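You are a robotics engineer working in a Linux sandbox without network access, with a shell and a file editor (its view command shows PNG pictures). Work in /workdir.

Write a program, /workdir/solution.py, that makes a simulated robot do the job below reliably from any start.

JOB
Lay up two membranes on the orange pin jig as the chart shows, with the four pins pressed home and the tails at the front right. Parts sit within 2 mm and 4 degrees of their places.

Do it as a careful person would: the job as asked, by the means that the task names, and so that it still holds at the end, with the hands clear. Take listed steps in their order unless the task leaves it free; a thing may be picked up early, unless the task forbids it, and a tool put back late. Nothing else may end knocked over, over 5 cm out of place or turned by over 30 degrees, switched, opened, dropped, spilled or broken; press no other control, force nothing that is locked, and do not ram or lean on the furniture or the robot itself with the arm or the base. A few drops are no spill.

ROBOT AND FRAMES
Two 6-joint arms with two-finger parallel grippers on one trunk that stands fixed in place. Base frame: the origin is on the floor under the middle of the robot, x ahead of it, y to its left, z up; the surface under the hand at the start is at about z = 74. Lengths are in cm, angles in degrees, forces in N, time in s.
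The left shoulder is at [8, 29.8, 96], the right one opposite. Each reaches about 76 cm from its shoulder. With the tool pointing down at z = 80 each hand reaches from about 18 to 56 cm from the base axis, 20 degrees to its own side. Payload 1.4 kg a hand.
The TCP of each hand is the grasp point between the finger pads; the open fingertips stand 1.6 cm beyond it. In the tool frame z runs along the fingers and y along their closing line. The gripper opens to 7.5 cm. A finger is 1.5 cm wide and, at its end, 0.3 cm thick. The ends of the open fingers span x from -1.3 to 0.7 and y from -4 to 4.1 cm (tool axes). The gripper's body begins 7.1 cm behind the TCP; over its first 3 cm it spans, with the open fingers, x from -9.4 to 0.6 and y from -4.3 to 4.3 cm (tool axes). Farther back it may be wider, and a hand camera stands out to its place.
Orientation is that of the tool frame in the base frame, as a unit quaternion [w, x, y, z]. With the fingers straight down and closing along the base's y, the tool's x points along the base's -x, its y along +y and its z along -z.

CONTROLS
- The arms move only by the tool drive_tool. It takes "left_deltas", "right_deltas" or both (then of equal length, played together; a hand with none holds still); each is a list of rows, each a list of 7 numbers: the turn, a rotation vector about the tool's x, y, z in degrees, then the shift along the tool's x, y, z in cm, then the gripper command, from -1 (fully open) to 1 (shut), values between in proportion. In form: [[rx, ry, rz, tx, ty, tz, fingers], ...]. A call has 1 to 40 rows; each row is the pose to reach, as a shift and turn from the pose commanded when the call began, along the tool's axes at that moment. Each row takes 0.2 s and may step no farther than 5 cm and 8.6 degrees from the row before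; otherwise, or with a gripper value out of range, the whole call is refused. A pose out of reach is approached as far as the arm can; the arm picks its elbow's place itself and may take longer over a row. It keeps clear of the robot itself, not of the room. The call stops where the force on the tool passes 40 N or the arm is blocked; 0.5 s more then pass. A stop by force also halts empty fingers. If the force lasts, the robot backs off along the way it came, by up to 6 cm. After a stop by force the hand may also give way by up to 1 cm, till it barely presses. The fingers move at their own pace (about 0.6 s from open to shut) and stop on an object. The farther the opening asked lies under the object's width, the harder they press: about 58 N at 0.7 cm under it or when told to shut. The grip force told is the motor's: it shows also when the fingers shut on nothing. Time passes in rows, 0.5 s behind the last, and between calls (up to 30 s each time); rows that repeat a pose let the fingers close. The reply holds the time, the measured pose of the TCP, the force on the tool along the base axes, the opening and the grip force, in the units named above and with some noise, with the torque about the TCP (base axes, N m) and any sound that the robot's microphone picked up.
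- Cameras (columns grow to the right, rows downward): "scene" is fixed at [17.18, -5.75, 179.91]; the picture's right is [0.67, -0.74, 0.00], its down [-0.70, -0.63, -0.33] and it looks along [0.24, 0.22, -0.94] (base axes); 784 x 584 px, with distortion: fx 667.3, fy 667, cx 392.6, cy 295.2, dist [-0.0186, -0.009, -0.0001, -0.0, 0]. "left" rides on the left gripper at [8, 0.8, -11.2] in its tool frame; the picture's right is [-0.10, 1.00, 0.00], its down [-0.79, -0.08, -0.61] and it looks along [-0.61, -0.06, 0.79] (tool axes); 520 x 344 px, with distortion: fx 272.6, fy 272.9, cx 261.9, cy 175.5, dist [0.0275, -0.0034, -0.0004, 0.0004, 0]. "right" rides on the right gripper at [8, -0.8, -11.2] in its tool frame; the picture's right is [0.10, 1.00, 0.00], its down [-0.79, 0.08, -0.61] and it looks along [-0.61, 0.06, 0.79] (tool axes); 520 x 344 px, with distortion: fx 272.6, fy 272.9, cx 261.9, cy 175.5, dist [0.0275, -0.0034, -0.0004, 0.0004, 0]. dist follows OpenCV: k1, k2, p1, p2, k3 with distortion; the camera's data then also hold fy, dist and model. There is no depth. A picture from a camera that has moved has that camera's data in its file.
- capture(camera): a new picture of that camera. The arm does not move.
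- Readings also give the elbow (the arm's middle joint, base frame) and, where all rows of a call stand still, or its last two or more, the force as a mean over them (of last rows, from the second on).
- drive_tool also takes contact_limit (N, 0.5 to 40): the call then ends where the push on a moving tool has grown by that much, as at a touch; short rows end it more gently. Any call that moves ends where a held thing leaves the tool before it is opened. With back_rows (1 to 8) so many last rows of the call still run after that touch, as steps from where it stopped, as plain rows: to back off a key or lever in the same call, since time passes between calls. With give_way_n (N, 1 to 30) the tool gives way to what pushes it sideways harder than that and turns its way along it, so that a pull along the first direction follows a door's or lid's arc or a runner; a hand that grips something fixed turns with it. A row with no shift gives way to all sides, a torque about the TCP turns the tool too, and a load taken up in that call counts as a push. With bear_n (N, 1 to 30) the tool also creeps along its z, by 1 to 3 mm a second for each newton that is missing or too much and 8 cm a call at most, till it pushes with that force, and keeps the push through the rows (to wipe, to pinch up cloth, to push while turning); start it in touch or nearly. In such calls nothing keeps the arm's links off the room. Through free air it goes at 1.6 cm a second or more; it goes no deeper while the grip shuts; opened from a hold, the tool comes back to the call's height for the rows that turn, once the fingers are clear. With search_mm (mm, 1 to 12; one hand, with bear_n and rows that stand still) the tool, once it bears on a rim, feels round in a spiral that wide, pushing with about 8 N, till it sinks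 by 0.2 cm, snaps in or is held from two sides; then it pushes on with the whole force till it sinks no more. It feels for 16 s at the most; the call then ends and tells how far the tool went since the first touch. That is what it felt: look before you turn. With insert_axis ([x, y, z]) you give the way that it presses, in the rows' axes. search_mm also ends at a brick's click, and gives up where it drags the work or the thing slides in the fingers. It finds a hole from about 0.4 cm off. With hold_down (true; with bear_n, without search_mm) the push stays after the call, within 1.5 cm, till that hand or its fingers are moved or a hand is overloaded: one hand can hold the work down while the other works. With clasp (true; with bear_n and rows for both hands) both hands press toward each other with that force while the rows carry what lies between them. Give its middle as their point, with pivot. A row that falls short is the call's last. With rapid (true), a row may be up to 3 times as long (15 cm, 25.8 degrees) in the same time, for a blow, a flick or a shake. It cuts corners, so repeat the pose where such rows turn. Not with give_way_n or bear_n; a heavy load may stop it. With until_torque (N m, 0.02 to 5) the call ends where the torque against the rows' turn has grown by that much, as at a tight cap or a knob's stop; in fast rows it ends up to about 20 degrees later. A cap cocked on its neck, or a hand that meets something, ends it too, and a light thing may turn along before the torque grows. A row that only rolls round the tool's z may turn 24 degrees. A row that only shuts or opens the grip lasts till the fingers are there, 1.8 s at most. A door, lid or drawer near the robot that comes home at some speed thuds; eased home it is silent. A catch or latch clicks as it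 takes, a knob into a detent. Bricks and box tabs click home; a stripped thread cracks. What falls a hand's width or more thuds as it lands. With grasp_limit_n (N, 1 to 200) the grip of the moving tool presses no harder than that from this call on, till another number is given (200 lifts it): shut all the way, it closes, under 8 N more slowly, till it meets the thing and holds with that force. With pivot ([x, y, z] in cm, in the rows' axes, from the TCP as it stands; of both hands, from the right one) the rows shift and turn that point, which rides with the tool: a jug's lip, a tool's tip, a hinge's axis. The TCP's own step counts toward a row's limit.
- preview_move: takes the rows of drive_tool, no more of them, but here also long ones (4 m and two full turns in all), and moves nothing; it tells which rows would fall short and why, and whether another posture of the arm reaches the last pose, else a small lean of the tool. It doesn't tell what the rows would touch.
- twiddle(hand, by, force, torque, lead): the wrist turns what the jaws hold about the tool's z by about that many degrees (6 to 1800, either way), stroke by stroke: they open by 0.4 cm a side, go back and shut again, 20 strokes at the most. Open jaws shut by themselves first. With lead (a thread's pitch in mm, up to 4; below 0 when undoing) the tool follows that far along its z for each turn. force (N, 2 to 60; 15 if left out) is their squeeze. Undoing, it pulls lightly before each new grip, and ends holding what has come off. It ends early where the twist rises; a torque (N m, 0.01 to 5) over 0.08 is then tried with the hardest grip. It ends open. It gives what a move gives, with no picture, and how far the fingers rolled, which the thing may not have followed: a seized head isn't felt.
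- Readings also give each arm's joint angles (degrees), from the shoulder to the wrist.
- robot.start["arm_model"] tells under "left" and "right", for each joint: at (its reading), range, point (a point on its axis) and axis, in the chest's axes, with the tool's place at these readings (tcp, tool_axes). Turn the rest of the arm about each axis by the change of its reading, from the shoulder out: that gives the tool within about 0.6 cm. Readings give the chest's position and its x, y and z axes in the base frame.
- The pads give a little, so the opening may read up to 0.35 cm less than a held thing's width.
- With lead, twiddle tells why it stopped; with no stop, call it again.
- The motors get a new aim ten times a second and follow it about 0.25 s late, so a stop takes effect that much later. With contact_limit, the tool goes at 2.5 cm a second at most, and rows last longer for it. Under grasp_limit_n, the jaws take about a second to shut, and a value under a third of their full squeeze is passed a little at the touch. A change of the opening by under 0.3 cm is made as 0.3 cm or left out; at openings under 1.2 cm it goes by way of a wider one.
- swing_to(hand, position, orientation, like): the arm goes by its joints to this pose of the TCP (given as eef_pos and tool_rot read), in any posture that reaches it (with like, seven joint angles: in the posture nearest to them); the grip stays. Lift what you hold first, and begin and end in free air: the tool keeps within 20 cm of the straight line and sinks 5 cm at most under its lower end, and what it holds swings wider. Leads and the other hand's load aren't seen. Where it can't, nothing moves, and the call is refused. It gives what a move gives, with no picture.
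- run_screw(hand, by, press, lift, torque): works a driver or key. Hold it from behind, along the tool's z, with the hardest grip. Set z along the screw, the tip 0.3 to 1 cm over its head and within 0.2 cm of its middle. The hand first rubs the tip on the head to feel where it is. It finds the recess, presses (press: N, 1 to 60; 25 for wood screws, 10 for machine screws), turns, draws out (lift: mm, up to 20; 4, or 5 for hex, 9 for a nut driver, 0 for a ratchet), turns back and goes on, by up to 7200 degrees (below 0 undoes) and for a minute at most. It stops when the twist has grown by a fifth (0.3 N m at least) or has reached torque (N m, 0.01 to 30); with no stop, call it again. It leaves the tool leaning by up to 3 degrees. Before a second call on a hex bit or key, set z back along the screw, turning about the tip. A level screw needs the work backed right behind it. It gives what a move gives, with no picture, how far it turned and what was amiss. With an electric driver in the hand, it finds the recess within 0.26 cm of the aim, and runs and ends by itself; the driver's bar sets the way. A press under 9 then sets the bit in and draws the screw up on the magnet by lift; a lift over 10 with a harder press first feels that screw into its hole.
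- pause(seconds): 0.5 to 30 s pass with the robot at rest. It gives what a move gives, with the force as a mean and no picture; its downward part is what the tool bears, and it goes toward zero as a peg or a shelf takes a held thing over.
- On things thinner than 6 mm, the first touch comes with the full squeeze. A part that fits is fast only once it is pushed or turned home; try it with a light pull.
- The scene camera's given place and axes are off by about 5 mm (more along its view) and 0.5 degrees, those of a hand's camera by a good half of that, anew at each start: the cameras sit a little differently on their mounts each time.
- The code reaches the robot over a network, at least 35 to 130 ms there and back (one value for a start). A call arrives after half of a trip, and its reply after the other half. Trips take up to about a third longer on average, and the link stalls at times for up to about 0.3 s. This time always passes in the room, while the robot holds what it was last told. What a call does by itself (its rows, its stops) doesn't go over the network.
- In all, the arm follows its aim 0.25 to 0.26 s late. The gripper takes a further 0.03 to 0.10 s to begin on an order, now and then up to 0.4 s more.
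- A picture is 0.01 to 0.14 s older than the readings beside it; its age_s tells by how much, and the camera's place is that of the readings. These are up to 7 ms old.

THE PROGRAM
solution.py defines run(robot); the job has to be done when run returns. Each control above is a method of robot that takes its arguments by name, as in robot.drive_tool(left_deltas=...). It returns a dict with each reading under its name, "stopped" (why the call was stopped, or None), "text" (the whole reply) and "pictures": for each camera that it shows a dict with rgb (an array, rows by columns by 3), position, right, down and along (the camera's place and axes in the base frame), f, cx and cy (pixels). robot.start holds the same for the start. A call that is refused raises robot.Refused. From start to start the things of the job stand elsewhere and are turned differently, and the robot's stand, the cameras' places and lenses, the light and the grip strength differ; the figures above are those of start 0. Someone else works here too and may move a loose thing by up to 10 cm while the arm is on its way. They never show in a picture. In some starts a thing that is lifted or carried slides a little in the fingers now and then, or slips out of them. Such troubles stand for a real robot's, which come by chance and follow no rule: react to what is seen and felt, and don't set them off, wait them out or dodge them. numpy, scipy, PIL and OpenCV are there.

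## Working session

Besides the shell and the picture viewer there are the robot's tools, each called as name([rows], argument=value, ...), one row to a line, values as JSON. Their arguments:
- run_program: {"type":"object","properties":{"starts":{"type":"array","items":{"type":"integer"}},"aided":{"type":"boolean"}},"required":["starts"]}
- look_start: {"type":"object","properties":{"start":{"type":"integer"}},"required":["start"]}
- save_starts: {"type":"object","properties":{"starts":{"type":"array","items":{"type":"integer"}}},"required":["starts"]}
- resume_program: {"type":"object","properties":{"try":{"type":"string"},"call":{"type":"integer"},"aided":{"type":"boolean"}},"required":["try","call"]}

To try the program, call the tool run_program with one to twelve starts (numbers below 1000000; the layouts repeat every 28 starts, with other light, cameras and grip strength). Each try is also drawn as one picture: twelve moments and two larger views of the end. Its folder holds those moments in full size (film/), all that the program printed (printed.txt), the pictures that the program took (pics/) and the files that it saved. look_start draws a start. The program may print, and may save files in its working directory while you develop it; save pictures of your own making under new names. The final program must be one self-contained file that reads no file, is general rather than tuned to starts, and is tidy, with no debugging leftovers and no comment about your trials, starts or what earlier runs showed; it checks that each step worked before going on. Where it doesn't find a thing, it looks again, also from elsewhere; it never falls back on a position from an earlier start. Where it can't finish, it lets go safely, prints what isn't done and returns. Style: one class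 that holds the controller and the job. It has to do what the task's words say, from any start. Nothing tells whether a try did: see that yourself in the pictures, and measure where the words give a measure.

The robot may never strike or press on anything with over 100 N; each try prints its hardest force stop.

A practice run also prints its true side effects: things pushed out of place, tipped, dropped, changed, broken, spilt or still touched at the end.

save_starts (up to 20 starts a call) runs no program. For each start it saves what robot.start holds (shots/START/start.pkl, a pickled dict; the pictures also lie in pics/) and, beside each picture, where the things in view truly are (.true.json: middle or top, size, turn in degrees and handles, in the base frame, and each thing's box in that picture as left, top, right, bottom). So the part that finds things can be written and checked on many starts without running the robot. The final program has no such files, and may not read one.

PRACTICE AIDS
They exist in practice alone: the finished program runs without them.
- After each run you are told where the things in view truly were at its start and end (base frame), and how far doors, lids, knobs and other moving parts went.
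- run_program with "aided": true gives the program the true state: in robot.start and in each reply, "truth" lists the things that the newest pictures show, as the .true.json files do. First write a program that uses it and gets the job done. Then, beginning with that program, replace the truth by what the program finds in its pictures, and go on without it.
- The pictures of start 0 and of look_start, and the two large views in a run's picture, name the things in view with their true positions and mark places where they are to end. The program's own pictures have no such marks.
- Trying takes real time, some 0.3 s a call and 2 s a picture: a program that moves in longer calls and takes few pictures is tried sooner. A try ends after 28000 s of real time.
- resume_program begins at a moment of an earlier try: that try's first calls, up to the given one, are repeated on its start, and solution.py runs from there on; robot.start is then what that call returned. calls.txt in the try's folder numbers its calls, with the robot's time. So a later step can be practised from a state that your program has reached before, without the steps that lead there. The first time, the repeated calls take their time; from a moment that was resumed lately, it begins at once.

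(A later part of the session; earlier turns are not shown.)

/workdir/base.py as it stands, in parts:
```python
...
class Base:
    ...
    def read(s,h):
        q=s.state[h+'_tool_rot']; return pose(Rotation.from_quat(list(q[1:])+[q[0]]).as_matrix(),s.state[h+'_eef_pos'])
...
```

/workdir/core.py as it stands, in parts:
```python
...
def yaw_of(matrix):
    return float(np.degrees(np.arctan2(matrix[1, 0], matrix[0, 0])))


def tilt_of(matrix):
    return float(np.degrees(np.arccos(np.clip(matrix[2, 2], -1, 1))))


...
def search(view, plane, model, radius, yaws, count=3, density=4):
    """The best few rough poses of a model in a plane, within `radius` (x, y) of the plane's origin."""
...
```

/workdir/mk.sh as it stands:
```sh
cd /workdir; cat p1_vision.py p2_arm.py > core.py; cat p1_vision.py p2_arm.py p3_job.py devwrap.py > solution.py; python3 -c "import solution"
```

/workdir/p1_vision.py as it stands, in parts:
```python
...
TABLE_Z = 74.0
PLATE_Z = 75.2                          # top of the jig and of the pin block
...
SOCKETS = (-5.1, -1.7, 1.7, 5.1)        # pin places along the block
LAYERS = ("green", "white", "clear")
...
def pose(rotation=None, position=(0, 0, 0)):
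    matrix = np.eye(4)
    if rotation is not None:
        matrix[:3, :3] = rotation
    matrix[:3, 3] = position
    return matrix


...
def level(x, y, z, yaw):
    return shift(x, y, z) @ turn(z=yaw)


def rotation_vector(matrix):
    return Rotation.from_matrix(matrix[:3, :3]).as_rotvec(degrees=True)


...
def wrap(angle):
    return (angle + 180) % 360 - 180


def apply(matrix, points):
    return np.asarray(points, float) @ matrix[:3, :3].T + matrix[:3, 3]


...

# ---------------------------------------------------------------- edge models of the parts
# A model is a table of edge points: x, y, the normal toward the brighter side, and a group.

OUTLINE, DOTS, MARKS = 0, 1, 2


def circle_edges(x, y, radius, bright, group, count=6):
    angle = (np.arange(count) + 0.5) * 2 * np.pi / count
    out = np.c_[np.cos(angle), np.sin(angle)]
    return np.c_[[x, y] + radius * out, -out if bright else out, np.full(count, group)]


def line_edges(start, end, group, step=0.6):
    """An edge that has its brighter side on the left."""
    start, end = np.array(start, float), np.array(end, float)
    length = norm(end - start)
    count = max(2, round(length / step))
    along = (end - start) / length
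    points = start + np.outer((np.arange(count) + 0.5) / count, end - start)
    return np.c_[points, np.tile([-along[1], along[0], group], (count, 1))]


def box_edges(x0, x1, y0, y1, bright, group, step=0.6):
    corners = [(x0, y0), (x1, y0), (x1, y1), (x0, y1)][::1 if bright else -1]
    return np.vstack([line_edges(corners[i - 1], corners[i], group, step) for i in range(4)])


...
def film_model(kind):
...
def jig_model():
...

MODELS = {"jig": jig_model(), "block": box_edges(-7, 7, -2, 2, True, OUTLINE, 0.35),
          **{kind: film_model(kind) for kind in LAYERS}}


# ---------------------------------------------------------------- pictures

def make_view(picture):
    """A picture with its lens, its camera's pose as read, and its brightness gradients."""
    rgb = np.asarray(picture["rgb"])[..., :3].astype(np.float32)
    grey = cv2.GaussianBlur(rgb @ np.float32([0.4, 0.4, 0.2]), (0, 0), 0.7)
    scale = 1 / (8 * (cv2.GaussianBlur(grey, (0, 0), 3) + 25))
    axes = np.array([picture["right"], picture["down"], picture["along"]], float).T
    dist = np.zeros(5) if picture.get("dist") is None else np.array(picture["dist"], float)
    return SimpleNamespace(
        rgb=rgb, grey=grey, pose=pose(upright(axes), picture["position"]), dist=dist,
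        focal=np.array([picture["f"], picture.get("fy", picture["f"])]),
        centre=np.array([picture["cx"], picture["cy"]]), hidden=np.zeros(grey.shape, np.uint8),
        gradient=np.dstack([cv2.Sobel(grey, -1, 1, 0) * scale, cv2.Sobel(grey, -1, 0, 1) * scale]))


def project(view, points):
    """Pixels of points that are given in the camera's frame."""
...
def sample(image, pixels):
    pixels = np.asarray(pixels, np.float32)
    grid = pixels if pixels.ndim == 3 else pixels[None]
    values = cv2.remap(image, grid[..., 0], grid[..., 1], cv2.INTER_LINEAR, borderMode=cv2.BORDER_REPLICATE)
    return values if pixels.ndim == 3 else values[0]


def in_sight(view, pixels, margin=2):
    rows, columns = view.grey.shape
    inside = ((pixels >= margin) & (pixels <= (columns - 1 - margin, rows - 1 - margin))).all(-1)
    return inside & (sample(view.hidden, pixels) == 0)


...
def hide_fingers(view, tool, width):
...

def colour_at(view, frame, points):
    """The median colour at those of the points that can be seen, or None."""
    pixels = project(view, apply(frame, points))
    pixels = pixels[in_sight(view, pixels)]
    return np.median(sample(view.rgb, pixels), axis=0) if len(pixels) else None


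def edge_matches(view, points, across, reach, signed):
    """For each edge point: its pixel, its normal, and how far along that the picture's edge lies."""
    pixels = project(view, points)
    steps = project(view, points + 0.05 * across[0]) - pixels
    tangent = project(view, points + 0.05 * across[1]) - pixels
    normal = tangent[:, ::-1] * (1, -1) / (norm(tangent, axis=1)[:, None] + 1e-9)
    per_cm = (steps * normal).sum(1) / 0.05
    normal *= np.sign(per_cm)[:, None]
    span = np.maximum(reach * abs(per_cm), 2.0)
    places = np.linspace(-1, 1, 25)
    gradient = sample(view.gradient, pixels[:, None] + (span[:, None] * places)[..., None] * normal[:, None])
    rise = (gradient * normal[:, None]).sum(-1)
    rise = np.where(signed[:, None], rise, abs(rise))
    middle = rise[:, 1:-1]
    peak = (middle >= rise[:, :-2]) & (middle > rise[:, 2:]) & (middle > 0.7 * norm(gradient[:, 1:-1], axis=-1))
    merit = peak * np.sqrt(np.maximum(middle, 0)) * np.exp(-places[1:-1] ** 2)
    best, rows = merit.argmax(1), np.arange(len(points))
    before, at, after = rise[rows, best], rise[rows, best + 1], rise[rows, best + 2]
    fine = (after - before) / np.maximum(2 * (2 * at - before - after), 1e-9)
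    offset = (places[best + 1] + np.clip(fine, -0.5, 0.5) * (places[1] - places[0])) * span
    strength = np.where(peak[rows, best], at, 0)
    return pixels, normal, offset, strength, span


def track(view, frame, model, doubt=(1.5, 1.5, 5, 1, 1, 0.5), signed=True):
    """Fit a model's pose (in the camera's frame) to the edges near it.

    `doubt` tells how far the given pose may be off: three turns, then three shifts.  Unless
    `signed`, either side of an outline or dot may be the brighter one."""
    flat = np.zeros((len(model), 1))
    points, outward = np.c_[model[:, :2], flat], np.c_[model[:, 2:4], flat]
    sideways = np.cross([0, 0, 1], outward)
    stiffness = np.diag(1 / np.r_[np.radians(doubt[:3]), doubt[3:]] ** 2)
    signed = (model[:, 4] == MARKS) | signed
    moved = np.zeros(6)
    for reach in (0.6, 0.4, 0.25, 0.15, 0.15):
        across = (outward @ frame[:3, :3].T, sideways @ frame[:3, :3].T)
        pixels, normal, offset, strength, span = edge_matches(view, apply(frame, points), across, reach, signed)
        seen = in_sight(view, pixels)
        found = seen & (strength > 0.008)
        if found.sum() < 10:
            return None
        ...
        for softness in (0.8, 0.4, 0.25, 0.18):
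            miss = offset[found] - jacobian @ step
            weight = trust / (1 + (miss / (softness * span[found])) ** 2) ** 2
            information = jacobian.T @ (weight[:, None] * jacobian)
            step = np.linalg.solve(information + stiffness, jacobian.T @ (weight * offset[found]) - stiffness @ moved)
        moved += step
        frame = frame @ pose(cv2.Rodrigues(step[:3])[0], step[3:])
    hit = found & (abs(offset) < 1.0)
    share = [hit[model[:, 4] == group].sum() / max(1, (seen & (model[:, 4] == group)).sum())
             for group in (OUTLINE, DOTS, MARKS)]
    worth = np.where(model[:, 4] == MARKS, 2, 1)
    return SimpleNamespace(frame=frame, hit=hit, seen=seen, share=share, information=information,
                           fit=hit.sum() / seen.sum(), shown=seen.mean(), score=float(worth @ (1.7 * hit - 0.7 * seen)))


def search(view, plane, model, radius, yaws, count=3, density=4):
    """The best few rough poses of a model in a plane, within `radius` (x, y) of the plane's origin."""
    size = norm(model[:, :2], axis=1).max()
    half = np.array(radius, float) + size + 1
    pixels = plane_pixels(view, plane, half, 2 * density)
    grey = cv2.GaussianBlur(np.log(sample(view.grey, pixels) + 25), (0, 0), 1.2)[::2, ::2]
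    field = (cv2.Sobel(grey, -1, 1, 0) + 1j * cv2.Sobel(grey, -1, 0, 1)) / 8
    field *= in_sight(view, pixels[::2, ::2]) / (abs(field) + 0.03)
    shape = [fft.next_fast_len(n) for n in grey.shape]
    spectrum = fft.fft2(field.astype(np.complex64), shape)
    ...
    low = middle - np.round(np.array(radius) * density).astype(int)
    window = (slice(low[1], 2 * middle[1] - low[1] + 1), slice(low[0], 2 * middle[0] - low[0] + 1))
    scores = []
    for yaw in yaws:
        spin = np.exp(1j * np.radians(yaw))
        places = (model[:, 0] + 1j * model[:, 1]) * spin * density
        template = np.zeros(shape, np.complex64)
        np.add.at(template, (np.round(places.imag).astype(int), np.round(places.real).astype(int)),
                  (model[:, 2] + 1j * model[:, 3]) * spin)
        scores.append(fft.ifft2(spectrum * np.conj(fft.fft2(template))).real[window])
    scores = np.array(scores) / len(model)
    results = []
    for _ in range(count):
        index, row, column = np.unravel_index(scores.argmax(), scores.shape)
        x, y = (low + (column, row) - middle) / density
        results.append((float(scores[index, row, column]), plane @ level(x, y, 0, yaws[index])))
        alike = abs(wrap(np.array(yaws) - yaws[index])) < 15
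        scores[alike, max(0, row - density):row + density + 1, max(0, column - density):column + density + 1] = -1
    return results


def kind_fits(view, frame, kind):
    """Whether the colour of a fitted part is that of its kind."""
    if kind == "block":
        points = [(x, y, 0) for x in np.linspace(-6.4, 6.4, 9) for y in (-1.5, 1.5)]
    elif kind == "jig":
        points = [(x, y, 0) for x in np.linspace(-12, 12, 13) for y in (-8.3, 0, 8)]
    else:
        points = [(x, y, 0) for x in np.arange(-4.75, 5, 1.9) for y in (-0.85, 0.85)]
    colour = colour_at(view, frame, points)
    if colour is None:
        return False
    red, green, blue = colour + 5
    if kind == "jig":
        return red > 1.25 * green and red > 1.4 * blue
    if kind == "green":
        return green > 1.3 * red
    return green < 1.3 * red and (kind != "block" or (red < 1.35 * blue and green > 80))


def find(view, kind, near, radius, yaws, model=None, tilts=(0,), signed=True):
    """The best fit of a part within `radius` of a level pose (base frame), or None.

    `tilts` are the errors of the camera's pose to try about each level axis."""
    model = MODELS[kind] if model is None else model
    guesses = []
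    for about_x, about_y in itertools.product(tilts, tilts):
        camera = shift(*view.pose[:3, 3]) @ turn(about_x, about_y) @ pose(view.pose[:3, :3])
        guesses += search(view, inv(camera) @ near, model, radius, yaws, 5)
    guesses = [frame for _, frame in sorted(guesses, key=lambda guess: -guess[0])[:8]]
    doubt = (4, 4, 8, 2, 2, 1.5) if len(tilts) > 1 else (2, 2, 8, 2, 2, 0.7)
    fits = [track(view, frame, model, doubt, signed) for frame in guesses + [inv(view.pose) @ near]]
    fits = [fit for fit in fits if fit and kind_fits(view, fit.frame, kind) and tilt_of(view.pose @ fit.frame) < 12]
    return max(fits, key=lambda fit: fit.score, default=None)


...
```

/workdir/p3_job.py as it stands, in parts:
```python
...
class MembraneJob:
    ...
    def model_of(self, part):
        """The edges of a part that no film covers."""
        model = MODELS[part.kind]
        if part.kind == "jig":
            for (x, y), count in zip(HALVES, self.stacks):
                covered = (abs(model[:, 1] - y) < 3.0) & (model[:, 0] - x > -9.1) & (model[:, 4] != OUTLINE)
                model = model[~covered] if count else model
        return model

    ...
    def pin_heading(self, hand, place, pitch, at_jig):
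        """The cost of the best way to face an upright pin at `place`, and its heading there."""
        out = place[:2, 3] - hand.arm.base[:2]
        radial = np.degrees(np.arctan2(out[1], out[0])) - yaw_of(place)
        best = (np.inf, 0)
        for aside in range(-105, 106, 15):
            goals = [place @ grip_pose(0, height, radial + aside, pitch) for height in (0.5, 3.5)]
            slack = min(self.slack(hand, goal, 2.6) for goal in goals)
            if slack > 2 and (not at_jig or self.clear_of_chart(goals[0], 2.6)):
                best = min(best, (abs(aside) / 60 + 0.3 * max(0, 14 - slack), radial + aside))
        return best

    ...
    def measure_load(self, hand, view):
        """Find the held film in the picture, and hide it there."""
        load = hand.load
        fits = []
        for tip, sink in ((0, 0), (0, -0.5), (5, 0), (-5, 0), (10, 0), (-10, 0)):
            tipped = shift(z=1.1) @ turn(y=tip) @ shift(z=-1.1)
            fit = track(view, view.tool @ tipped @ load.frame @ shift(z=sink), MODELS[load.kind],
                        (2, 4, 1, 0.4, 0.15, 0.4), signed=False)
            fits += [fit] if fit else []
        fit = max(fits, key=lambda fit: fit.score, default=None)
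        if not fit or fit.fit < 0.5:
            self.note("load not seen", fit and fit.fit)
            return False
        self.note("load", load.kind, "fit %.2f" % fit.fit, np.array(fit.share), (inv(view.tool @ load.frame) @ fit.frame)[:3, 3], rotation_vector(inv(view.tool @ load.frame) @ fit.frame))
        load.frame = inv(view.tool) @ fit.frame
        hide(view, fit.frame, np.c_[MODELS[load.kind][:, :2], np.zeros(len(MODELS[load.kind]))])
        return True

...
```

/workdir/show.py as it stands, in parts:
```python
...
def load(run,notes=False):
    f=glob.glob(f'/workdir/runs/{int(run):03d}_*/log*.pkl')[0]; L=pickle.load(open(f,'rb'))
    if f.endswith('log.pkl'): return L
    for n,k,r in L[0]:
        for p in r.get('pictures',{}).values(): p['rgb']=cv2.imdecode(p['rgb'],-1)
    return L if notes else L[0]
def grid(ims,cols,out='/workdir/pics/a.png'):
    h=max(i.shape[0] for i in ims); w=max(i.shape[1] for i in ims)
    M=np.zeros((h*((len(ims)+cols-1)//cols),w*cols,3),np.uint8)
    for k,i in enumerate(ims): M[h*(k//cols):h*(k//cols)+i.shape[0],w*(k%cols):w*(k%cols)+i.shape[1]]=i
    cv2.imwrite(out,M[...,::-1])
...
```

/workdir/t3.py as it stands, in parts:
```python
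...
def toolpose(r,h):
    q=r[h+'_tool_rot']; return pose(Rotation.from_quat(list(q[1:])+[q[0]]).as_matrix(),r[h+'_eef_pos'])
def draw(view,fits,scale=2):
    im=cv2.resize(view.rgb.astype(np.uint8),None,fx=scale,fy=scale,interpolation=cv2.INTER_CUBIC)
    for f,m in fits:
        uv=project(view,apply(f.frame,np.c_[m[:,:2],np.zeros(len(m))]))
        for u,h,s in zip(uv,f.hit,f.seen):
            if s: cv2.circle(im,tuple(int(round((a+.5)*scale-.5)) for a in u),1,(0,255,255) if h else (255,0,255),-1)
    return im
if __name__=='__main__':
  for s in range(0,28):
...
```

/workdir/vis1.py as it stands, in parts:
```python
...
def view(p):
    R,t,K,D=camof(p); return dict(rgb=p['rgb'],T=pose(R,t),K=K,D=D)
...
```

View /workdir/pics/a.png

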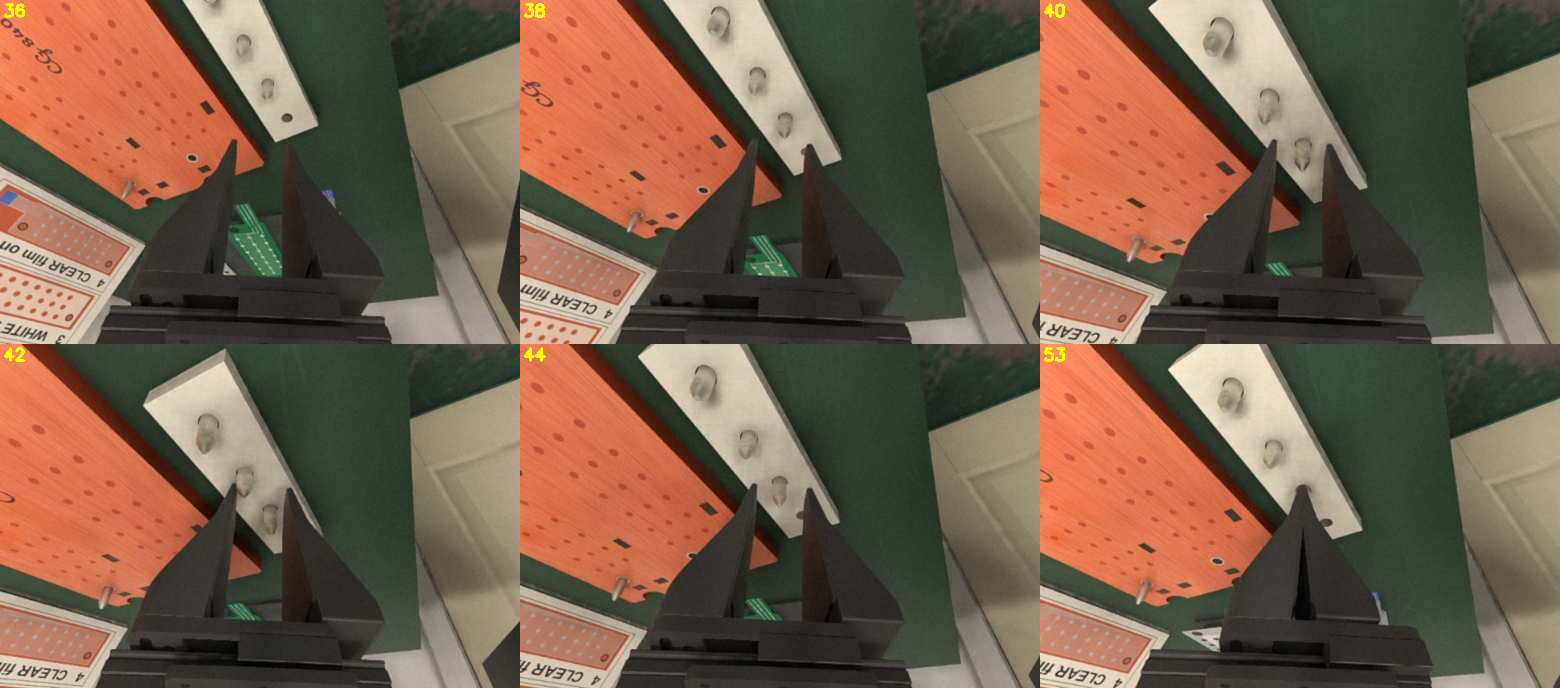

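```bash
cd /workdir && python3 - <<'EOF'
s=open('p1_vision.py').read()
a=s.index('# ---------------------------------------------------------------- edge models'); b=s.index('def box_edges')
s=s[:a]+'''# ---------------------------------------------------------------- edge models of the parts
# A model is a table of edge points: x, y, z, the level normal toward the brighter side, and a group.

OUTLINE, DOTS, MARKS = 0, 1, 2


def circle_edges(x, y, radius, bright, group, count=6):
    angle = (np.arange(count) + 0.5) * 2 * np.pi / count
    out = np.c_[np.cos(angle), np.sin(angle)]
    return np.c_[[x, y] + radius * out, np.zeros(count), -out if bright else out, np.full(count, group)]


def line_edges(start, end, group, step=0.6):
    """An edge that has its brighter side on the left."""
    start, end = np.array(start, float), np.array(end, float)
    length = norm(end - start)
    count = max(2, round(length / step))
    along = (end - start) / length
    points = start + np.outer((np.arange(count) + 0.5) / count, end - start)
    return np.c_[points, np.tile([0, -along[1], along[0], group], (count, 1))]


'''+s[b:]
s=s.replace('''MODELS = {"jig": jig_model(), "block": box_edges(-7, 7, -2, 2, True, OUTLINE, 0.35),
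          **{kind: film_model(kind) for kind in LAYERS}}
''','''def block_model(eye):
    """The block's silhouette as seen from `eye`, and the near rims of its sockets."""
    outline = box_edges(-7, 7, -2, 2, True, OUTLINE, 0.35)
    rims = np.vstack([circle_edges(x, 0, 0.45, False, MARKS, 16) for x in SOCKETS])
    toward = [((eye[:2] - edges[:, :2]) * edges[:, 3:5]).sum(1) / norm(eye[:2] - edges[:, :2], axis=1)
              for edges in (outline, rims)]
    outline[toward[0] < 0, 2] = TABLE_Z - PLATE_Z
    return np.vstack([outline, rims[toward[1] > 0.3]])


MODELS = {"jig": jig_model(), "block": box_edges(-7, 7, -2, 2, True, OUTLINE, 0.35),
          **{kind: film_model(kind) for kind in LAYERS}}
''')
s=s.replace('''    flat = np.zeros((len(model), 1))
    points, outward = np.c_[model[:, :2], flat], np.c_[model[:, 2:4], flat]
''','''    points, outward, groups = model[:, :3], np.c_[model[:, 3:5], np.zeros(len(model))], model[:, 5]
''')
s=s.replace("(model[:, 4] == MARKS) | signed","(groups == MARKS) | signed")
s=s.replace('''    share = [hit[model[:, 4] == group].sum() / max(1, (seen & (model[:, 4] == group)).sum())
             for group in (OUTLINE, DOTS, MARKS)]
    worth = np.where(model[:, 4] == MARKS, 2, 1)
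''','''    share = [hit[groups == group].sum() / max(1, seen[groups == group].sum()) for group in (OUTLINE, DOTS, MARKS)]
    worth = np.where(groups == MARKS, 2, 1)
''')
s=s.replace("score=float(worth @ (1.7 * hit - 0.7 * seen)))","\n                           score=float(worth @ (1.7 * hit - 0.7 * seen) - moved @ stiffness @ moved / 2))")
s=s.replace("(model[:, 2] + 1j * model[:, 3]) * spin","(model[:, 3] + 1j * model[:, 4]) * spin")
s=s.replace('''    doubt = (4, 4, 8, 2, 2, 1.5) if len(tilts) > 1 else (2, 2, 8, 2, 2, 0.7)
    fits = [track(view, frame, model, doubt, signed) for frame in guesses + [inv(view.pose) @ near]]
''','''    doubt = (4, 4, 8, 2, 2, 1.5) if len(tilts) > 1 else (1.2, 1.2, 8, 2, 2, 0.5)
    fits = [track(view, frame, block_model(inv(frame)[:3, 3]) if kind == "block" else model, doubt, signed)
            for frame in guesses + [inv(view.pose) @ near]]
''')
open('p1_vision.py','w').write(s)
s=open('p3_job.py').read()
s=s.replace("(model[:, 4] != OUTLINE)","(model[:, 5] != OUTLINE)")
s=s.replace("np.c_[MODELS[load.kind][:, :2], np.zeros(len(MODELS[load.kind]))]","MODELS[load.kind][:, :3]")
open('p3_job.py','w').write(s)
s=open('t3.py').read()
s=s.replace("np.c_[m[:,:2],np.zeros(len(m))]","m[:,:3]")
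s=s.replace("if __name__=='__main__':",'''def logview(L,i):
    """view of log entry i with the read tool pose"""
    h=L[i][1]['camera']; v=make_view(L[i][2]['pictures'][h])
    if h!='scene':
        r=[x[2] for x in L[:i] if 'left_eef_pos' in x[2]][-1]; v.read=toolpose(r,h); v.tool=inv(v.pose)@v.read; v.width=r[h+'_width']; hide_fingers(v,v.tool,v.width)
    v.hand=h
    return v
def corrected(v,err):
    v.pose=pose(err[:3,:3]@v.read[:3,:3],v.read[:3,3]+err[:3,3])@inv(v.tool); return v
if __name__=='__main__':''')
open('t3.py','w').write(s)
EOF
sh mk.sh; cat > t9.py <<'EOF'
from t3 import *; from show import *
L,N=load(13,True)
err=[n for n in N if n[0]==10][0][2]; parts=dict([n for n in N if n[0]==10][0][3]); ims=[]
for i in (12,14,16,18,36,38,40,42,44,47,49,51,53):
    v=logview(L,i); corrected(v,err[v.hand=='right'][0])
    f=find(v,'block',parts['block'],(12,12),np.arange(-44,45,4.)); j=find(v,'jig',parts['jig'],(5,5),np.arange(-8,9,4.))
    D=inv(j.frame)@f.frame
    print(i,'%.2f'%f.fit,np.array(f.share),'jig %.2f'%j.fit,D[:3,3],rotation_vector(D))
    ims.append(draw(v,[(f,block_model(inv(f.frame)[:3,3]))],2)[:460,260:780])
grid(ims[3:9],3)
EOF
python3 t9.py
```

```text
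12 0.97 [0.98 0.   0.92] jig 1.00 [ -3.96 -12.74   0.02] [ 0.67  0.22 -0.45]
14 0.98 [0.99 0.   0.94] jig 1.00 [ -3.95 -12.72  -0.02] [ 0.16  0.04 -0.59]
16 0.96 [1.   0.   0.67] jig 1.00 [ -3.93 -12.7   -0.02] [-0.35  0.06 -0.57]
18 0.97 [0.99 0.   0.91] jig 1.00 [ -3.8  -12.72  -0.12] [ 0.36 -0.32  0.32]
36 0.97 [0.96 0.   1.  ] jig 1.00 [ -3.81 -12.91   0.17] [ 0.43 -0.36  0.28]
38 1.00 [1. 0. 1.] jig 1.00 [ -3.85 -12.9    0.06] [1.2  0.07 0.48]
40 1.00 [1. 0. 1.] jig 0.99 [ -3.87 -12.88  -0.  ] [ 1.34 -0.06  0.39]
42 0.98 [1.   0.   0.89] jig 0.99 [ -3.62 -12.93  -0.01] [1.5  0.08 0.34]
44 1.00 [1. 0. 1.] jig 1.00 [ -3.58 -12.94   0.03] [1.42 0.1  0.29]
47 0.99 [1.   0.   0.95] jig 1.00 [ -3.5  -12.97   0.17] [0.72 0.12 0.28]
49 1.00 [1. 0. 1.] jig 1.00 [ -3.56 -12.95   0.07] [ 1.03 -0.01  0.29]
51 1.00 [1. 0. 1.] jig 1.00 [ -3.59 -12.95   0.02] [ 1.75 -0.02  0.32]
53 1.00 [1. 0. 1.] jig 1.00 [ -3.59 -12.95   0.04] [1.52 0.21 0.37]
```

```bash
cd /workdir && python3 - <<'EOF'
s=open('p3_job.py').read()
s=s.replace('''                best = min(best, (abs(aside) / 60 + 0.3 * max(0, 14 - slack), radial + aside))''','''                lengthwise = 0 if at_jig else abs(np.cos(np.radians(radial + aside)))
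                best = min(best, (abs(aside) / 90 + lengthwise + 0.3 * max(0, 14 - slack), radial + aside))''')
open('p3_job.py','w').write(s)
EOF
sh mk.sh
```

```text
(no output)
```

run_program(starts=[8], aided=true)

```text
start 8: the program ran to its end; ended at 204 s after 169 calls; force stops 0; side effects: none; picture: runs/014_start8/film.png
truly, at the start (base frame, cm): pin jig middle [43.5, -1.0, 74.6], turned -90.0 degrees; clear keypad film middle [34.3, 27.7, 76.0], turned -101.0 degrees; green keypad film middle [43.1, 26.1, 76.0], turned -101.0 degrees; white spacer film middle [52.3, 26.3, 76.0], turned -101.0 degrees; white spacer film middle [28.7, -26.7, 76.0], turned -93.0 degrees; clear keypad film middle [37.6, -29.0, 76.0], turned -93.0 degrees; green keypad film middle [46.6, -29.5, 76.0], turned -93.0 degrees; register pin middle [30.8, 8.0, 75.7], turned -91.0 degrees; register pin middle [30.7, 4.6, 75.7], turned -91.0 degrees; register pin middle [30.7, 1.2, 75.7], turned -91.0 degrees; register pin middle [30.7, -2.2, 75.7], turned -91.0 degrees; pin block middle [30.7, 2.9, 74.6], turned -91.0 degrees; film rest middle [37.7, -27.1, 75.0], turned -93.0 degrees; film rest middle [43.5, 27.9, 75.0], turned -101.0 degrees; lay-up chart middle [69.9, -0.6, 87.3], turned -88.0 degrees
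truly, at the end (base frame, cm): pin jig middle [43.5, -1.0, 74.6], turned -90.0 degrees; clear keypad film middle [34.3, 27.7, 76.0], turned -101.0 degrees; green keypad film middle [43.1, 26.1, 76.0], turned -101.0 degrees; white spacer film middle [52.3, 26.3, 76.0], turned -101.0 degrees; white spacer film middle [28.7, -26.7, 76.0], turned -93.0 degrees; clear keypad film middle [37.6, -29.0, 76.0], turned -93.0 degrees; green keypad film middle [39.3, -1.7, 75.2], turned -90.0 degrees; register pin middle [40.6, -7.7, 75.7], turned -115.0 degrees; register pin middle [49.0, 8.1, 75.7], turned -116.0 degrees; register pin middle [40.6, 8.1, 75.7], turned -82.0 degrees; register pin middle [49.0, -7.7, 75.7], turned -98.0 degrees; film rest middle [37.7, -27.1, 75.0], turned -93.0 degrees; film rest middle [43.5, 27.9, 75.0], turned -101.0 degrees
Not finished: a green film could not be laid
```

```bash
cd /workdir && grep -v "survey\|measure .* fit [1]\|measure .* fit 0.9" runs/014_start8/out.txt | cut -c1-170 | head -120
```

```text
10 pin plan 1 0 left 10 -1.7 89 0.0
18 pin [ 0.29 -0.    3.03] 0.65
27 over bush [-0.07  0.    0.34]
   # 28 drive_tool ['the left tool went since the first touch: [0.01, -0.01, -0.66]', 'heard: snap', 'stopped in row 10 (left hand): it sank and bears again, or is held f
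29 pressed True [ 0.03  0.05 -1.05]
31 pin plan 1 1 right 10 5.1 126 0.7
42 pin [0.13 0.06 3.07] 0.65
51 over bush [ 0.01 -0.03  0.09]
   # 52 drive_tool ['the right tool went since the first touch: [0.0, 0.0, -0.66]', 'heard: snap', 'stopped in row 10 (right hand): it sank and bears again, or is held fr
53 pressed True [-0.02  0.01 -1.08]
55 pin plan 0 0 right 10 1.7 129 0.3
65 pin [0.2  0.04 3.  ] 0.65
75 over bush [ 0.1  -0.02  0.15]
   # 76 drive_tool ['the right tool went since the first touch: [0.01, 0.0, -0.61]', 'heard: snap', 'stopped in row 10 (right hand): it sank and bears again, or is held f
77 pressed True [ 0.03 -0.02 -1.03]
79 pin plan 0 1 right 10 -5.1 149 0.4
88 pin [0.32 0.07 3.13] 0.65
96 over bush [-0.02 -0.02  0.36]
   # 97 drive_tool ['the right tool went since the first touch: [0.0, 0.01, -0.64]', 'heard: snap', 'stopped in row 10 (right hand): it sank and bears again, or is held f
98 pressed True [-0.05  0.02 -1.03]
100 film plan green right 0 (0, 180, 0, 0) False 0.0
110 load green fit 0.98 [0.91 1.   1.  ] [-0.11  0.06  0.05] [0.42 0.05 0.22]
115 load green fit 0.99 [0.95 1.   1.  ] [-0.01 -0.04  0.03] [-0.22  0.02 -0.03]
115 holes [-0.12  0.18  7.   -0.13  0.31  7.44]
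117 load green fit 0.96 [0.89 1.   0.88] [-0.    0.01 -0.04] [ 0.32  0.07 -0.16]
117 holes [0.2  0.09 2.74 0.19 0.05 2.91]
119 load green fit 0.99 [0.98 1.   1.  ] [ 0.    0.06 -0.02] [-0.05  0.04  0.12]
119 holes [-0.02  0.08  2.65 -0.02 -0.04  2.57]
121 load green fit 0.96 [0.91 1.   0.75] [ 0.03 -0.03  0.04] [ 0.13 -0.49 -0.04]
121 holes [ 0.04  0.05  0.89  0.04 -0.01  1.01]
125 film plan green left 1 (0, 0, 10, 0) False 1.0
129 measure failed green (np.float64(0.15979381443298968), np.int64(31))
131 measure failed green (np.float64(0.15217391304347827), np.int64(28))
133 film plan green left 1 (0, 0, 10, 0) False 1.0
136 measure failed green (np.float64(0.15706806282722513), np.int64(30))
138 measure failed green (np.float64(0.16201117318435754), np.int64(29))
140 film plan green left 1 (0, 0, 10, 0) False 1.0
143 measure failed green (np.float64(0.16145833333333334), np.int64(31))
145 measure failed green (np.float64(0.13953488372093023), np.int64(24))
148 film plan green left 1 (0, 0, 10, 0) False 1.0
151 measure failed green (np.float64(0.16666666666666666), np.int64(32))
153 measure failed green (np.float64(0.19337016574585636), np.int64(35))
155 film plan green left 1 (0, 0, 10, 0) False 1.0
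158 measure failed green (np.float64(0.16145833333333334), np.int64(31))
160 measure failed green (np.float64(0.16022099447513813), np.int64(29))
162 film plan green left 1 (0, 0, 10, 0) False 1.0
165 measure failed green (np.float64(0.16666666666666666), np.int64(32))
167 measure failed green (np.float64(0.16847826086956522), np.int64(31))
Not finished: a green film could not be laid
cpu 20
```

```bash
cd /workdir && python3 show.py 14 3 1 115 119 121 125 129 131
```

```text
(no output)
```

View /workdir/pics/a.png

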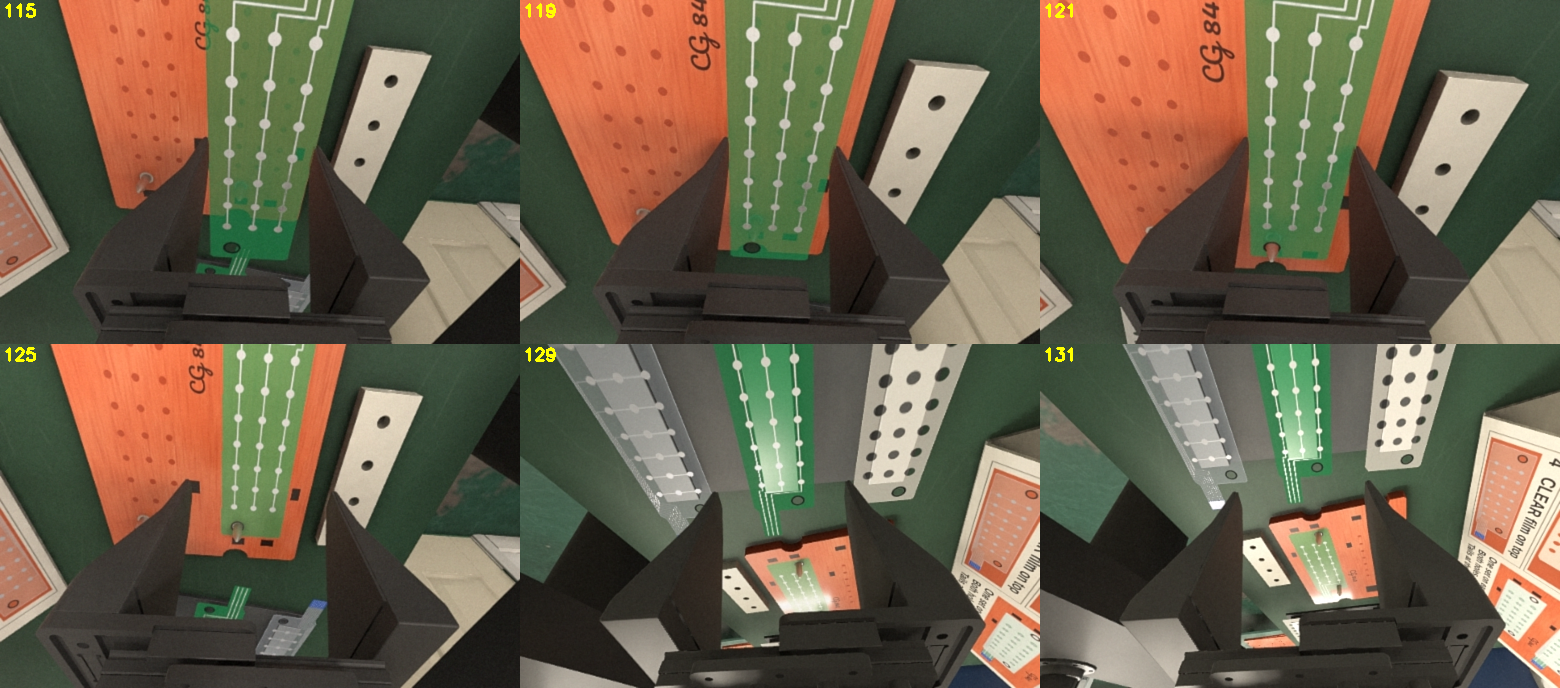

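```bash
cd /workdir && python3 - <<'EOF'
s=open('p1_vision.py').read()
a=s.index('def colour_at'); b=s.index('def edge_matches')
s=s[:a]+'''def colours_at(view, frame, points):
    """The colours at those of the points that can be seen."""
    pixels = project(view, apply(frame, points))
    return sample(view.rgb, pixels)[in_sight(view, pixels)] + 5


'''+s[b:]
a=s.index('def kind_fits'); b=s.index('def find(')
s=s[:a]+'''def kind_fits(view, frame, kind):
    """Whether the colour of a fitted part is that of its kind; glare may whiten much of it."""
    if kind == "block":
        points = [(x, y, 0) for x in np.linspace(-6.4, 6.4, 9) for y in (-1.5, 1.5)]
    elif kind == "jig":
        points = [(x, y, 0) for x in np.linspace(-12, 12, 13) for y in (-8.3, 0, 8)]
    else:
        points = [(x, y, 0) for x in np.arange(-6.65, 7, 1.9) for y in (-2.45, -0.85, 0.85, 2.45)]
    red, green, blue = colours_at(view, frame, points).T
    if len(red) < 4:
        return False
    if kind == "jig":
        return np.percentile(red / np.maximum(green, blue), 70) > 1.25
    if kind == "block":
        return np.median(green / red) < 1.3 and np.median(red / blue) < 1.35 and np.median(green) > 80
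    return (np.percentile(green / red, 70) > 1.4) == (kind == "green")


'''+s[b:]
open('p1_vision.py','w').write(s)
EOF
sh mk.sh
```

```text
(no output)
```

run_program(starts=[8], aided=true)

```text
start 8: the program ran to its end; ended at 206 s after 171 calls; force stops 0; side effects: none; picture: runs/015_start8/film.png
truly, at the start (base frame, cm): pin jig middle [43.5, -1.0, 74.6], turned -90.0 degrees; clear keypad film middle [34.3, 27.7, 76.0], turned -101.0 degrees; green keypad film middle [43.1, 26.1, 76.0], turned -101.0 degrees; white spacer film middle [52.3, 26.3, 76.0], turned -101.0 degrees; white spacer film middle [28.7, -26.7, 76.0], turned -93.0 degrees; clear keypad film middle [37.6, -29.0, 76.0], turned -93.0 degrees; green keypad film middle [46.6, -29.5, 76.0], turned -93.0 degrees; register pin middle [30.8, 8.0, 75.7], turned -91.0 degrees; register pin middle [30.7, 4.6, 75.7], turned -91.0 degrees; register pin middle [30.7, 1.2, 75.7], turned -91.0 degrees; register pin middle [30.7, -2.2, 75.7], turned -91.0 degrees; pin block middle [30.7, 2.9, 74.6], turned -91.0 degrees; film rest middle [37.7, -27.1, 75.0], turned -93.0 degrees; film rest middle [43.5, 27.9, 75.0], turned -101.0 degrees; lay-up chart middle [69.9, -0.6, 87.3], turned -88.0 degrees
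truly, at the end (base frame, cm): pin jig middle [43.5, -1.0, 74.6], turned -90.0 degrees; clear keypad film middle [34.3, 27.7, 76.0], turned -101.0 degrees; green keypad film middle [43.1, 26.1, 76.0], turned -101.0 degrees; white spacer film middle [52.3, 26.3, 76.0], turned -101.0 degrees; white spacer film middle [28.7, -26.7, 76.0], turned -93.0 degrees; clear keypad film middle [37.6, -29.0, 76.0], turned -93.0 degrees; green keypad film middle [39.3, -1.7, 75.2], turned -90.0 degrees; register pin middle [40.6, -7.7, 75.7], turned -115.0 degrees; register pin middle [49.0, 8.1, 75.7], turned -116.0 degrees; register pin middle [40.6, 8.1, 75.7], turned -81.0 degrees; register pin middle [49.0, -7.7, 75.7], turned -99.0 degrees; film rest middle [37.7, -27.1, 75.0], turned -93.0 degrees; film rest middle [43.5, 27.9, 75.0], turned -101.0 degrees
Not finished: a green film could not be laid
```

```bash
cd /workdir && sed -n '/film plan/,$p' runs/015_start8/out.txt | grep -v "survey\|measure .* fit [1]\|measure .* fit 0.9" | cut -c1-170 | head -90
```

```text
104 film plan green right 0 (0, 180, 0, 0) False 0.0
114 load green fit 0.98 [0.93 1.   1.  ] [-0.05  0.04  0.08] [0.56 0.05 0.04]
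119 load green fit 0.94 [0.74 1.   1.  ] [-0.    0.02 -0.04] [-0.04 -0.13 -0.06]
119 holes [0.01 0.5  7.2  0.   0.38 7.57]
121 load green fit 0.98 [0.95 1.   0.88] [-0.02 -0.    0.05] [ 0.4   0.14 -0.01]
121 holes [ 0.16 -0.08  2.54  0.16 -0.06  2.76]
123 load green fit 0.99 [0.98 1.   1.  ] [ 0.03  0.   -0.03] [-0.03  0.09 -0.05]
123 holes [-0.09  0.13  2.63 -0.09  0.04  2.59]
125 load green fit 0.95 [0.91 0.99 0.75] [ 0.   -0.02 -0.01] [-0.02 -0.22  0.14]
125 holes [ 0.07  0.    1.23  0.07 -0.03  1.21]
129 film plan green left 1 (0, 0, 10, 0) False 1.0
133 measure failed green (np.float64(0.171875), np.int64(33))
135 measure failed green (np.float64(0.16022099447513813), np.int64(29))
138 film plan green left 1 (0, 0, 10, 0) False 1.0
141 measure failed green (np.float64(0.17525773195876287), np.int64(34))
143 measure failed green (np.float64(0.1564245810055866), np.int64(28))
145 film plan green left 1 (0, 0, 10, 0) False 1.0
148 measure failed green (np.float64(0.16751269035532995), np.int64(33))
150 measure failed green (np.float64(0.13966480446927373), np.int64(25))
152 film plan green left 1 (0, 0, 10, 0) False 1.0
154 measure failed green (np.float64(0.15789473684210525), np.int64(30))
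156 measure failed green (np.float64(0.1871345029239766), np.int64(32))
158 film plan green left 1 (0, 0, 10, 0) False 1.0
161 measure failed green (np.float64(0.1631578947368421), np.int64(31))
163 measure failed green (np.float64(0.1569767441860465), np.int64(27))
165 film plan green left 1 (0, 0, 10, 0) False 1.0
167 measure failed green (np.float64(0.17010309278350516), np.int64(33))
169 measure failed green (np.float64(0.14835164835164835), np.int64(27))
Not finished: a green film could not be laid
cpu 22
```

```bash
cd /workdir && cat > t9.py <<'EOF'
from t3 import *; from show import *
L,N=load(15,True)
n=[n for n in N if n[0]==133][0]; err=n[2]; W=[W for k,W in n[3] if k=='green'][0]; print(W[:3,3],yaw_of(W),err[0][0])
v=logview(L,133); corrected(v,err[0][0]); m=MODELS['green']; yaws=np.arange(-44,45,4.); ims=[]
for sc,M in search(v,inv(v.pose)@W,m,(12,12),np.r_[yaws,yaws+180],5)+[(0,inv(v.pose)@W)]:
    f=track(v,M,m,(1.2,1.2,8,2,2,.5)); c=colours_at(v,f.frame,[(x, y, 0) for x in np.arange(-6.65, 7, 1.9) for y in (-2.45, -0.85, 0.85, 2.45)])
    print('%.2f'%sc,(inv(W)@v.pose@M)[:2,3],'%.2f'%f.fit,np.array(f.share),kind_fits(v,f.frame,'green'),np.percentile(c[:,1]/c[:,0],[30,50,70]),tilt_of(v.pose@f.frame)); ims.append(draw(v,[(f,m)],1))
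grid(ims,3)
EOF
python3 t9.py
```

```text
[42.14 28.17 76.05] -100.59606066882846 [[ 1.    0.05  0.01 -1.22]
 [-0.05  1.   -0.04  1.1 ]
 [-0.02  0.04  1.   -0.11]
 [ 0.    0.    0.    1.  ]]
0.23 [-0.75 -9.25] 0.99 [1.   0.99 0.  ] False [1.   1.   1.01] 1.7479349899897403
0.21 [ 1. -9.] 0.91 [0.93 0.91 0.  ] False [1.   1.   1.01] 1.482843433653107
0.21 [-0.75 -9.25] 0.88 [0.95 0.98 0.  ] False [1.   1.   1.01] 1.7635167866301686
0.21 [ 1. -9.] 0.86 [0.93 0.91 0.08] False [1.   1.   1.01] 1.6665951018926273
0.20 [ 3. -9.] 0.76 [0.75 0.86 0.06] False [1.   1.   1.01] 1.5865081853192535
0.00 [-0. -0.] 0.17 [0.14 0.2  0.12] True [1.6  1.93 2.05] 0.07781568945253457
```

```bash
cd /workdir && python3 - <<'EOF'
s=open('p1_vision.py').read()
s=s.replace('''    """A picture with its lens, its camera's pose as read, and its brightness gradients."""''','''    """A picture with its lens, its camera's pose as read, and its colour gradients."""''')
s=s.replace('''    grey = cv2.GaussianBlur(rgb @ np.float32([0.4, 0.4, 0.2]), (0, 0), 0.7)
    scale = 1 / (8 * (cv2.GaussianBlur(grey, (0, 0), 3) + 25))
''','''    smooth = cv2.GaussianBlur(rgb, (0, 0), 0.7)
    grey = smooth @ BRIGHTNESS
    scale = 1 / (8 * (cv2.GaussianBlur(grey, (0, 0), 3)[..., None] + 25))
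''')
s=s.replace("gradient=np.dstack([cv2.Sobel(grey, -1, 1, 0) * scale, cv2.Sobel(grey, -1, 0, 1) * scale]))","gradients=(cv2.Sobel(smooth, -1, 1, 0) * scale, cv2.Sobel(smooth, -1, 0, 1) * scale))")
s=s.replace('''# ---------------------------------------------------------------- pictures

''','''# ---------------------------------------------------------------- pictures

BRIGHTNESS = np.float32([0.2, 0.7, 0.1])


''')
a=s.index('    gradient = sample(view.gradient'); b=s.index('    merit = peak')
s=s[:a]+'''    line = pixels[:, None] + (span[:, None] * places)[..., None] * normal[:, None]
    right, down = (sample(gradient, line) for gradient in view.gradients)
    change = right * normal[:, :1, None] + down * normal[:, 1:, None]
    rise = np.sqrt((change ** 2).mean(-1)) * np.where(signed[:, None], np.sign(change @ BRIGHTNESS), 1)
    middle, steepest = rise[:, 1:-1], np.sqrt((right ** 2 + down ** 2).mean(-1))[:, 1:-1]
    peak = (middle >= rise[:, :-2]) & (middle > rise[:, 2:]) & (middle > 0.7 * steepest)
'''+s[b:]
s=s.replace('''def search(view, plane, model, radius, yaws, count=3, density=4):
    """The best few rough poses of a model in a plane, within `radius` (x, y) of the plane's origin."""''','''def search(view, plane, kind, model, radius, yaws, count=6, density=4):
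    """The best few rough poses of a part in a plane, within `radius` (x, y) of the plane's origin."""''')
a=s.index('    for _ in range(count):\n        index'); b=s.index('def kind_fits')
s=s[:a]+'''    for _ in range(3 * count):
        index, row, column = np.unravel_index(scores.argmax(), scores.shape)
        frame = plane @ level(*((low + (column, row) - middle) / density), 0, yaws[index])
        alike, gap = abs(wrap(np.array(yaws) - yaws[index])) < 15, density
        if kind_fits(view, frame, kind):
            results.append((float(scores[index, row, column]), frame))
        else:
            alike, gap = slice(None), 3 * density
        scores[alike, max(0, row - gap):row + gap + 1, max(0, column - gap):column + gap + 1] = -1
        if len(results) == count:
            break
    return results


'''+s[b:]
s=s.replace("search(view, inv(camera) @ near, model, radius, yaws, 5)","search(view, inv(camera) @ near, kind, model, radius, yaws)")
open('p1_vision.py','w').write(s)
EOF
sh mk.sh; cat > t9.py <<'EOF'
from t3 import *; from show import *
L,N=load(15,True)
for n in N:
  if n[1] in('measure','measure failed') and (n[0]<60 and n[0]%3==0 or 104<n[0]<136):
    v=logview(L,n[0]); corrected(v,n[2][v.hand=='right'][0]); yaws=np.arange(-44,45,4.); s=''
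    for k,W in n[3]:
        M=inv(v.pose)@W
        if in_sight(v,project(v,apply(M,MODELS[k][:,:3]))).mean()>.5 and M[2,3]<35:
            f=find(v,k,W,(12,12),np.r_[yaws,yaws+180]); s+=' | %s %.2f %s %s'%(k,f.fit,np.array(f.share),(inv(W)@v.pose@f.frame)[:2,3]) if f else ' | %s none'%k
    print(n[0],s)
EOF
python3 t9.py
```

```text
12  | jig 1.00 [1.   1.   0.99] [0.13 0.15] | white 1.00 [1. 1. 1.] [0.18 0.06] | green 0.94 [1.   0.89 1.  ] [0.03 0.02] | green 0.89 [0.86 0.9  1.  ] [0.14 0.09] | block 0.99 [1.   0.   0.96] [-0.06 -0.1 ]
18  | block 0.96 [0.96 0.   0.95] [-0.02 -0.02]
27  | jig 1.00 [1.   0.99 1.  ] [-0.03 -0.03]
36  | jig 1.00 [1. 1. 1.] [-0.13 -0.25] | block 0.98 [0.98 0.   1.  ] [0.31 0.23]
42  | clear 0.85 [1.   0.8  0.73] [ 0.37 -0.25] | block 0.98 [0.98 0.   1.  ] [-0.01 -0.03]
51  | jig 0.99 [1.   1.   0.95] [-0.03 -0.  ] | white 0.98 [1.   0.98 0.97] [0.42 0.14]
108  | white 1.00 [1. 1. 1.] [1.07 0.53] | green 1.00 [1. 1. 1.] [0.99 0.51] | clear 1.00 [1. 1. 0.] [1.11 0.54]
110  | green 1.00 [1. 1. 1.] [-0.01  0.  ] | clear 0.99 [1.   0.99 0.  ] [0.95 0.46]
112  | green 1.00 [1. 1. 1.] [-0.02 -0.02] | clear 1.00 [1. 1. 1.] [0.91 0.41]
119  | jig 0.85 [0.97 0.82 0.85] [-0.42 -0.33] | block 0.77 [0.99 0.   0.04] [0.15 1.01]
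121  | jig 0.79 [1.   0.75 0.8 ] [-0.02  0.08] | block 0.99 [0.98 0.   1.  ] [-0.38 -0.35]
123  | jig 0.79 [1.   0.75 0.79] [ 0.05 -0.02] | block 0.99 [0.99 0.   1.  ] [-0.43 -0.36]
125  | jig 0.69 [1.   0.67 0.46] [-0.07 -0.02] | block 0.99 [0.98 0.   1.  ] [-0.37 -0.31]
129  | jig 0.62 [1.   0.46 0.93] [0.06 0.04] | block 0.99 [0.99 0.   1.  ] [-0.45 -0.37]
133  | white 1.00 [1. 1. 1.] [-0.66 -0.19] | green 0.91 [0.75 1.   1.  ] [-0.65 -0.24] | clear 0.99 [1.   0.99 0.  ] [-0.73 -0.15]
135  | white 1.00 [1. 1. 1.] [-0.83 -0.2 ] | green 0.90 [0.74 1.   0.94] [-0.8  -0.25] | clear 0.96 [1.   0.93 1.  ] [-0.86 -0.21]
```

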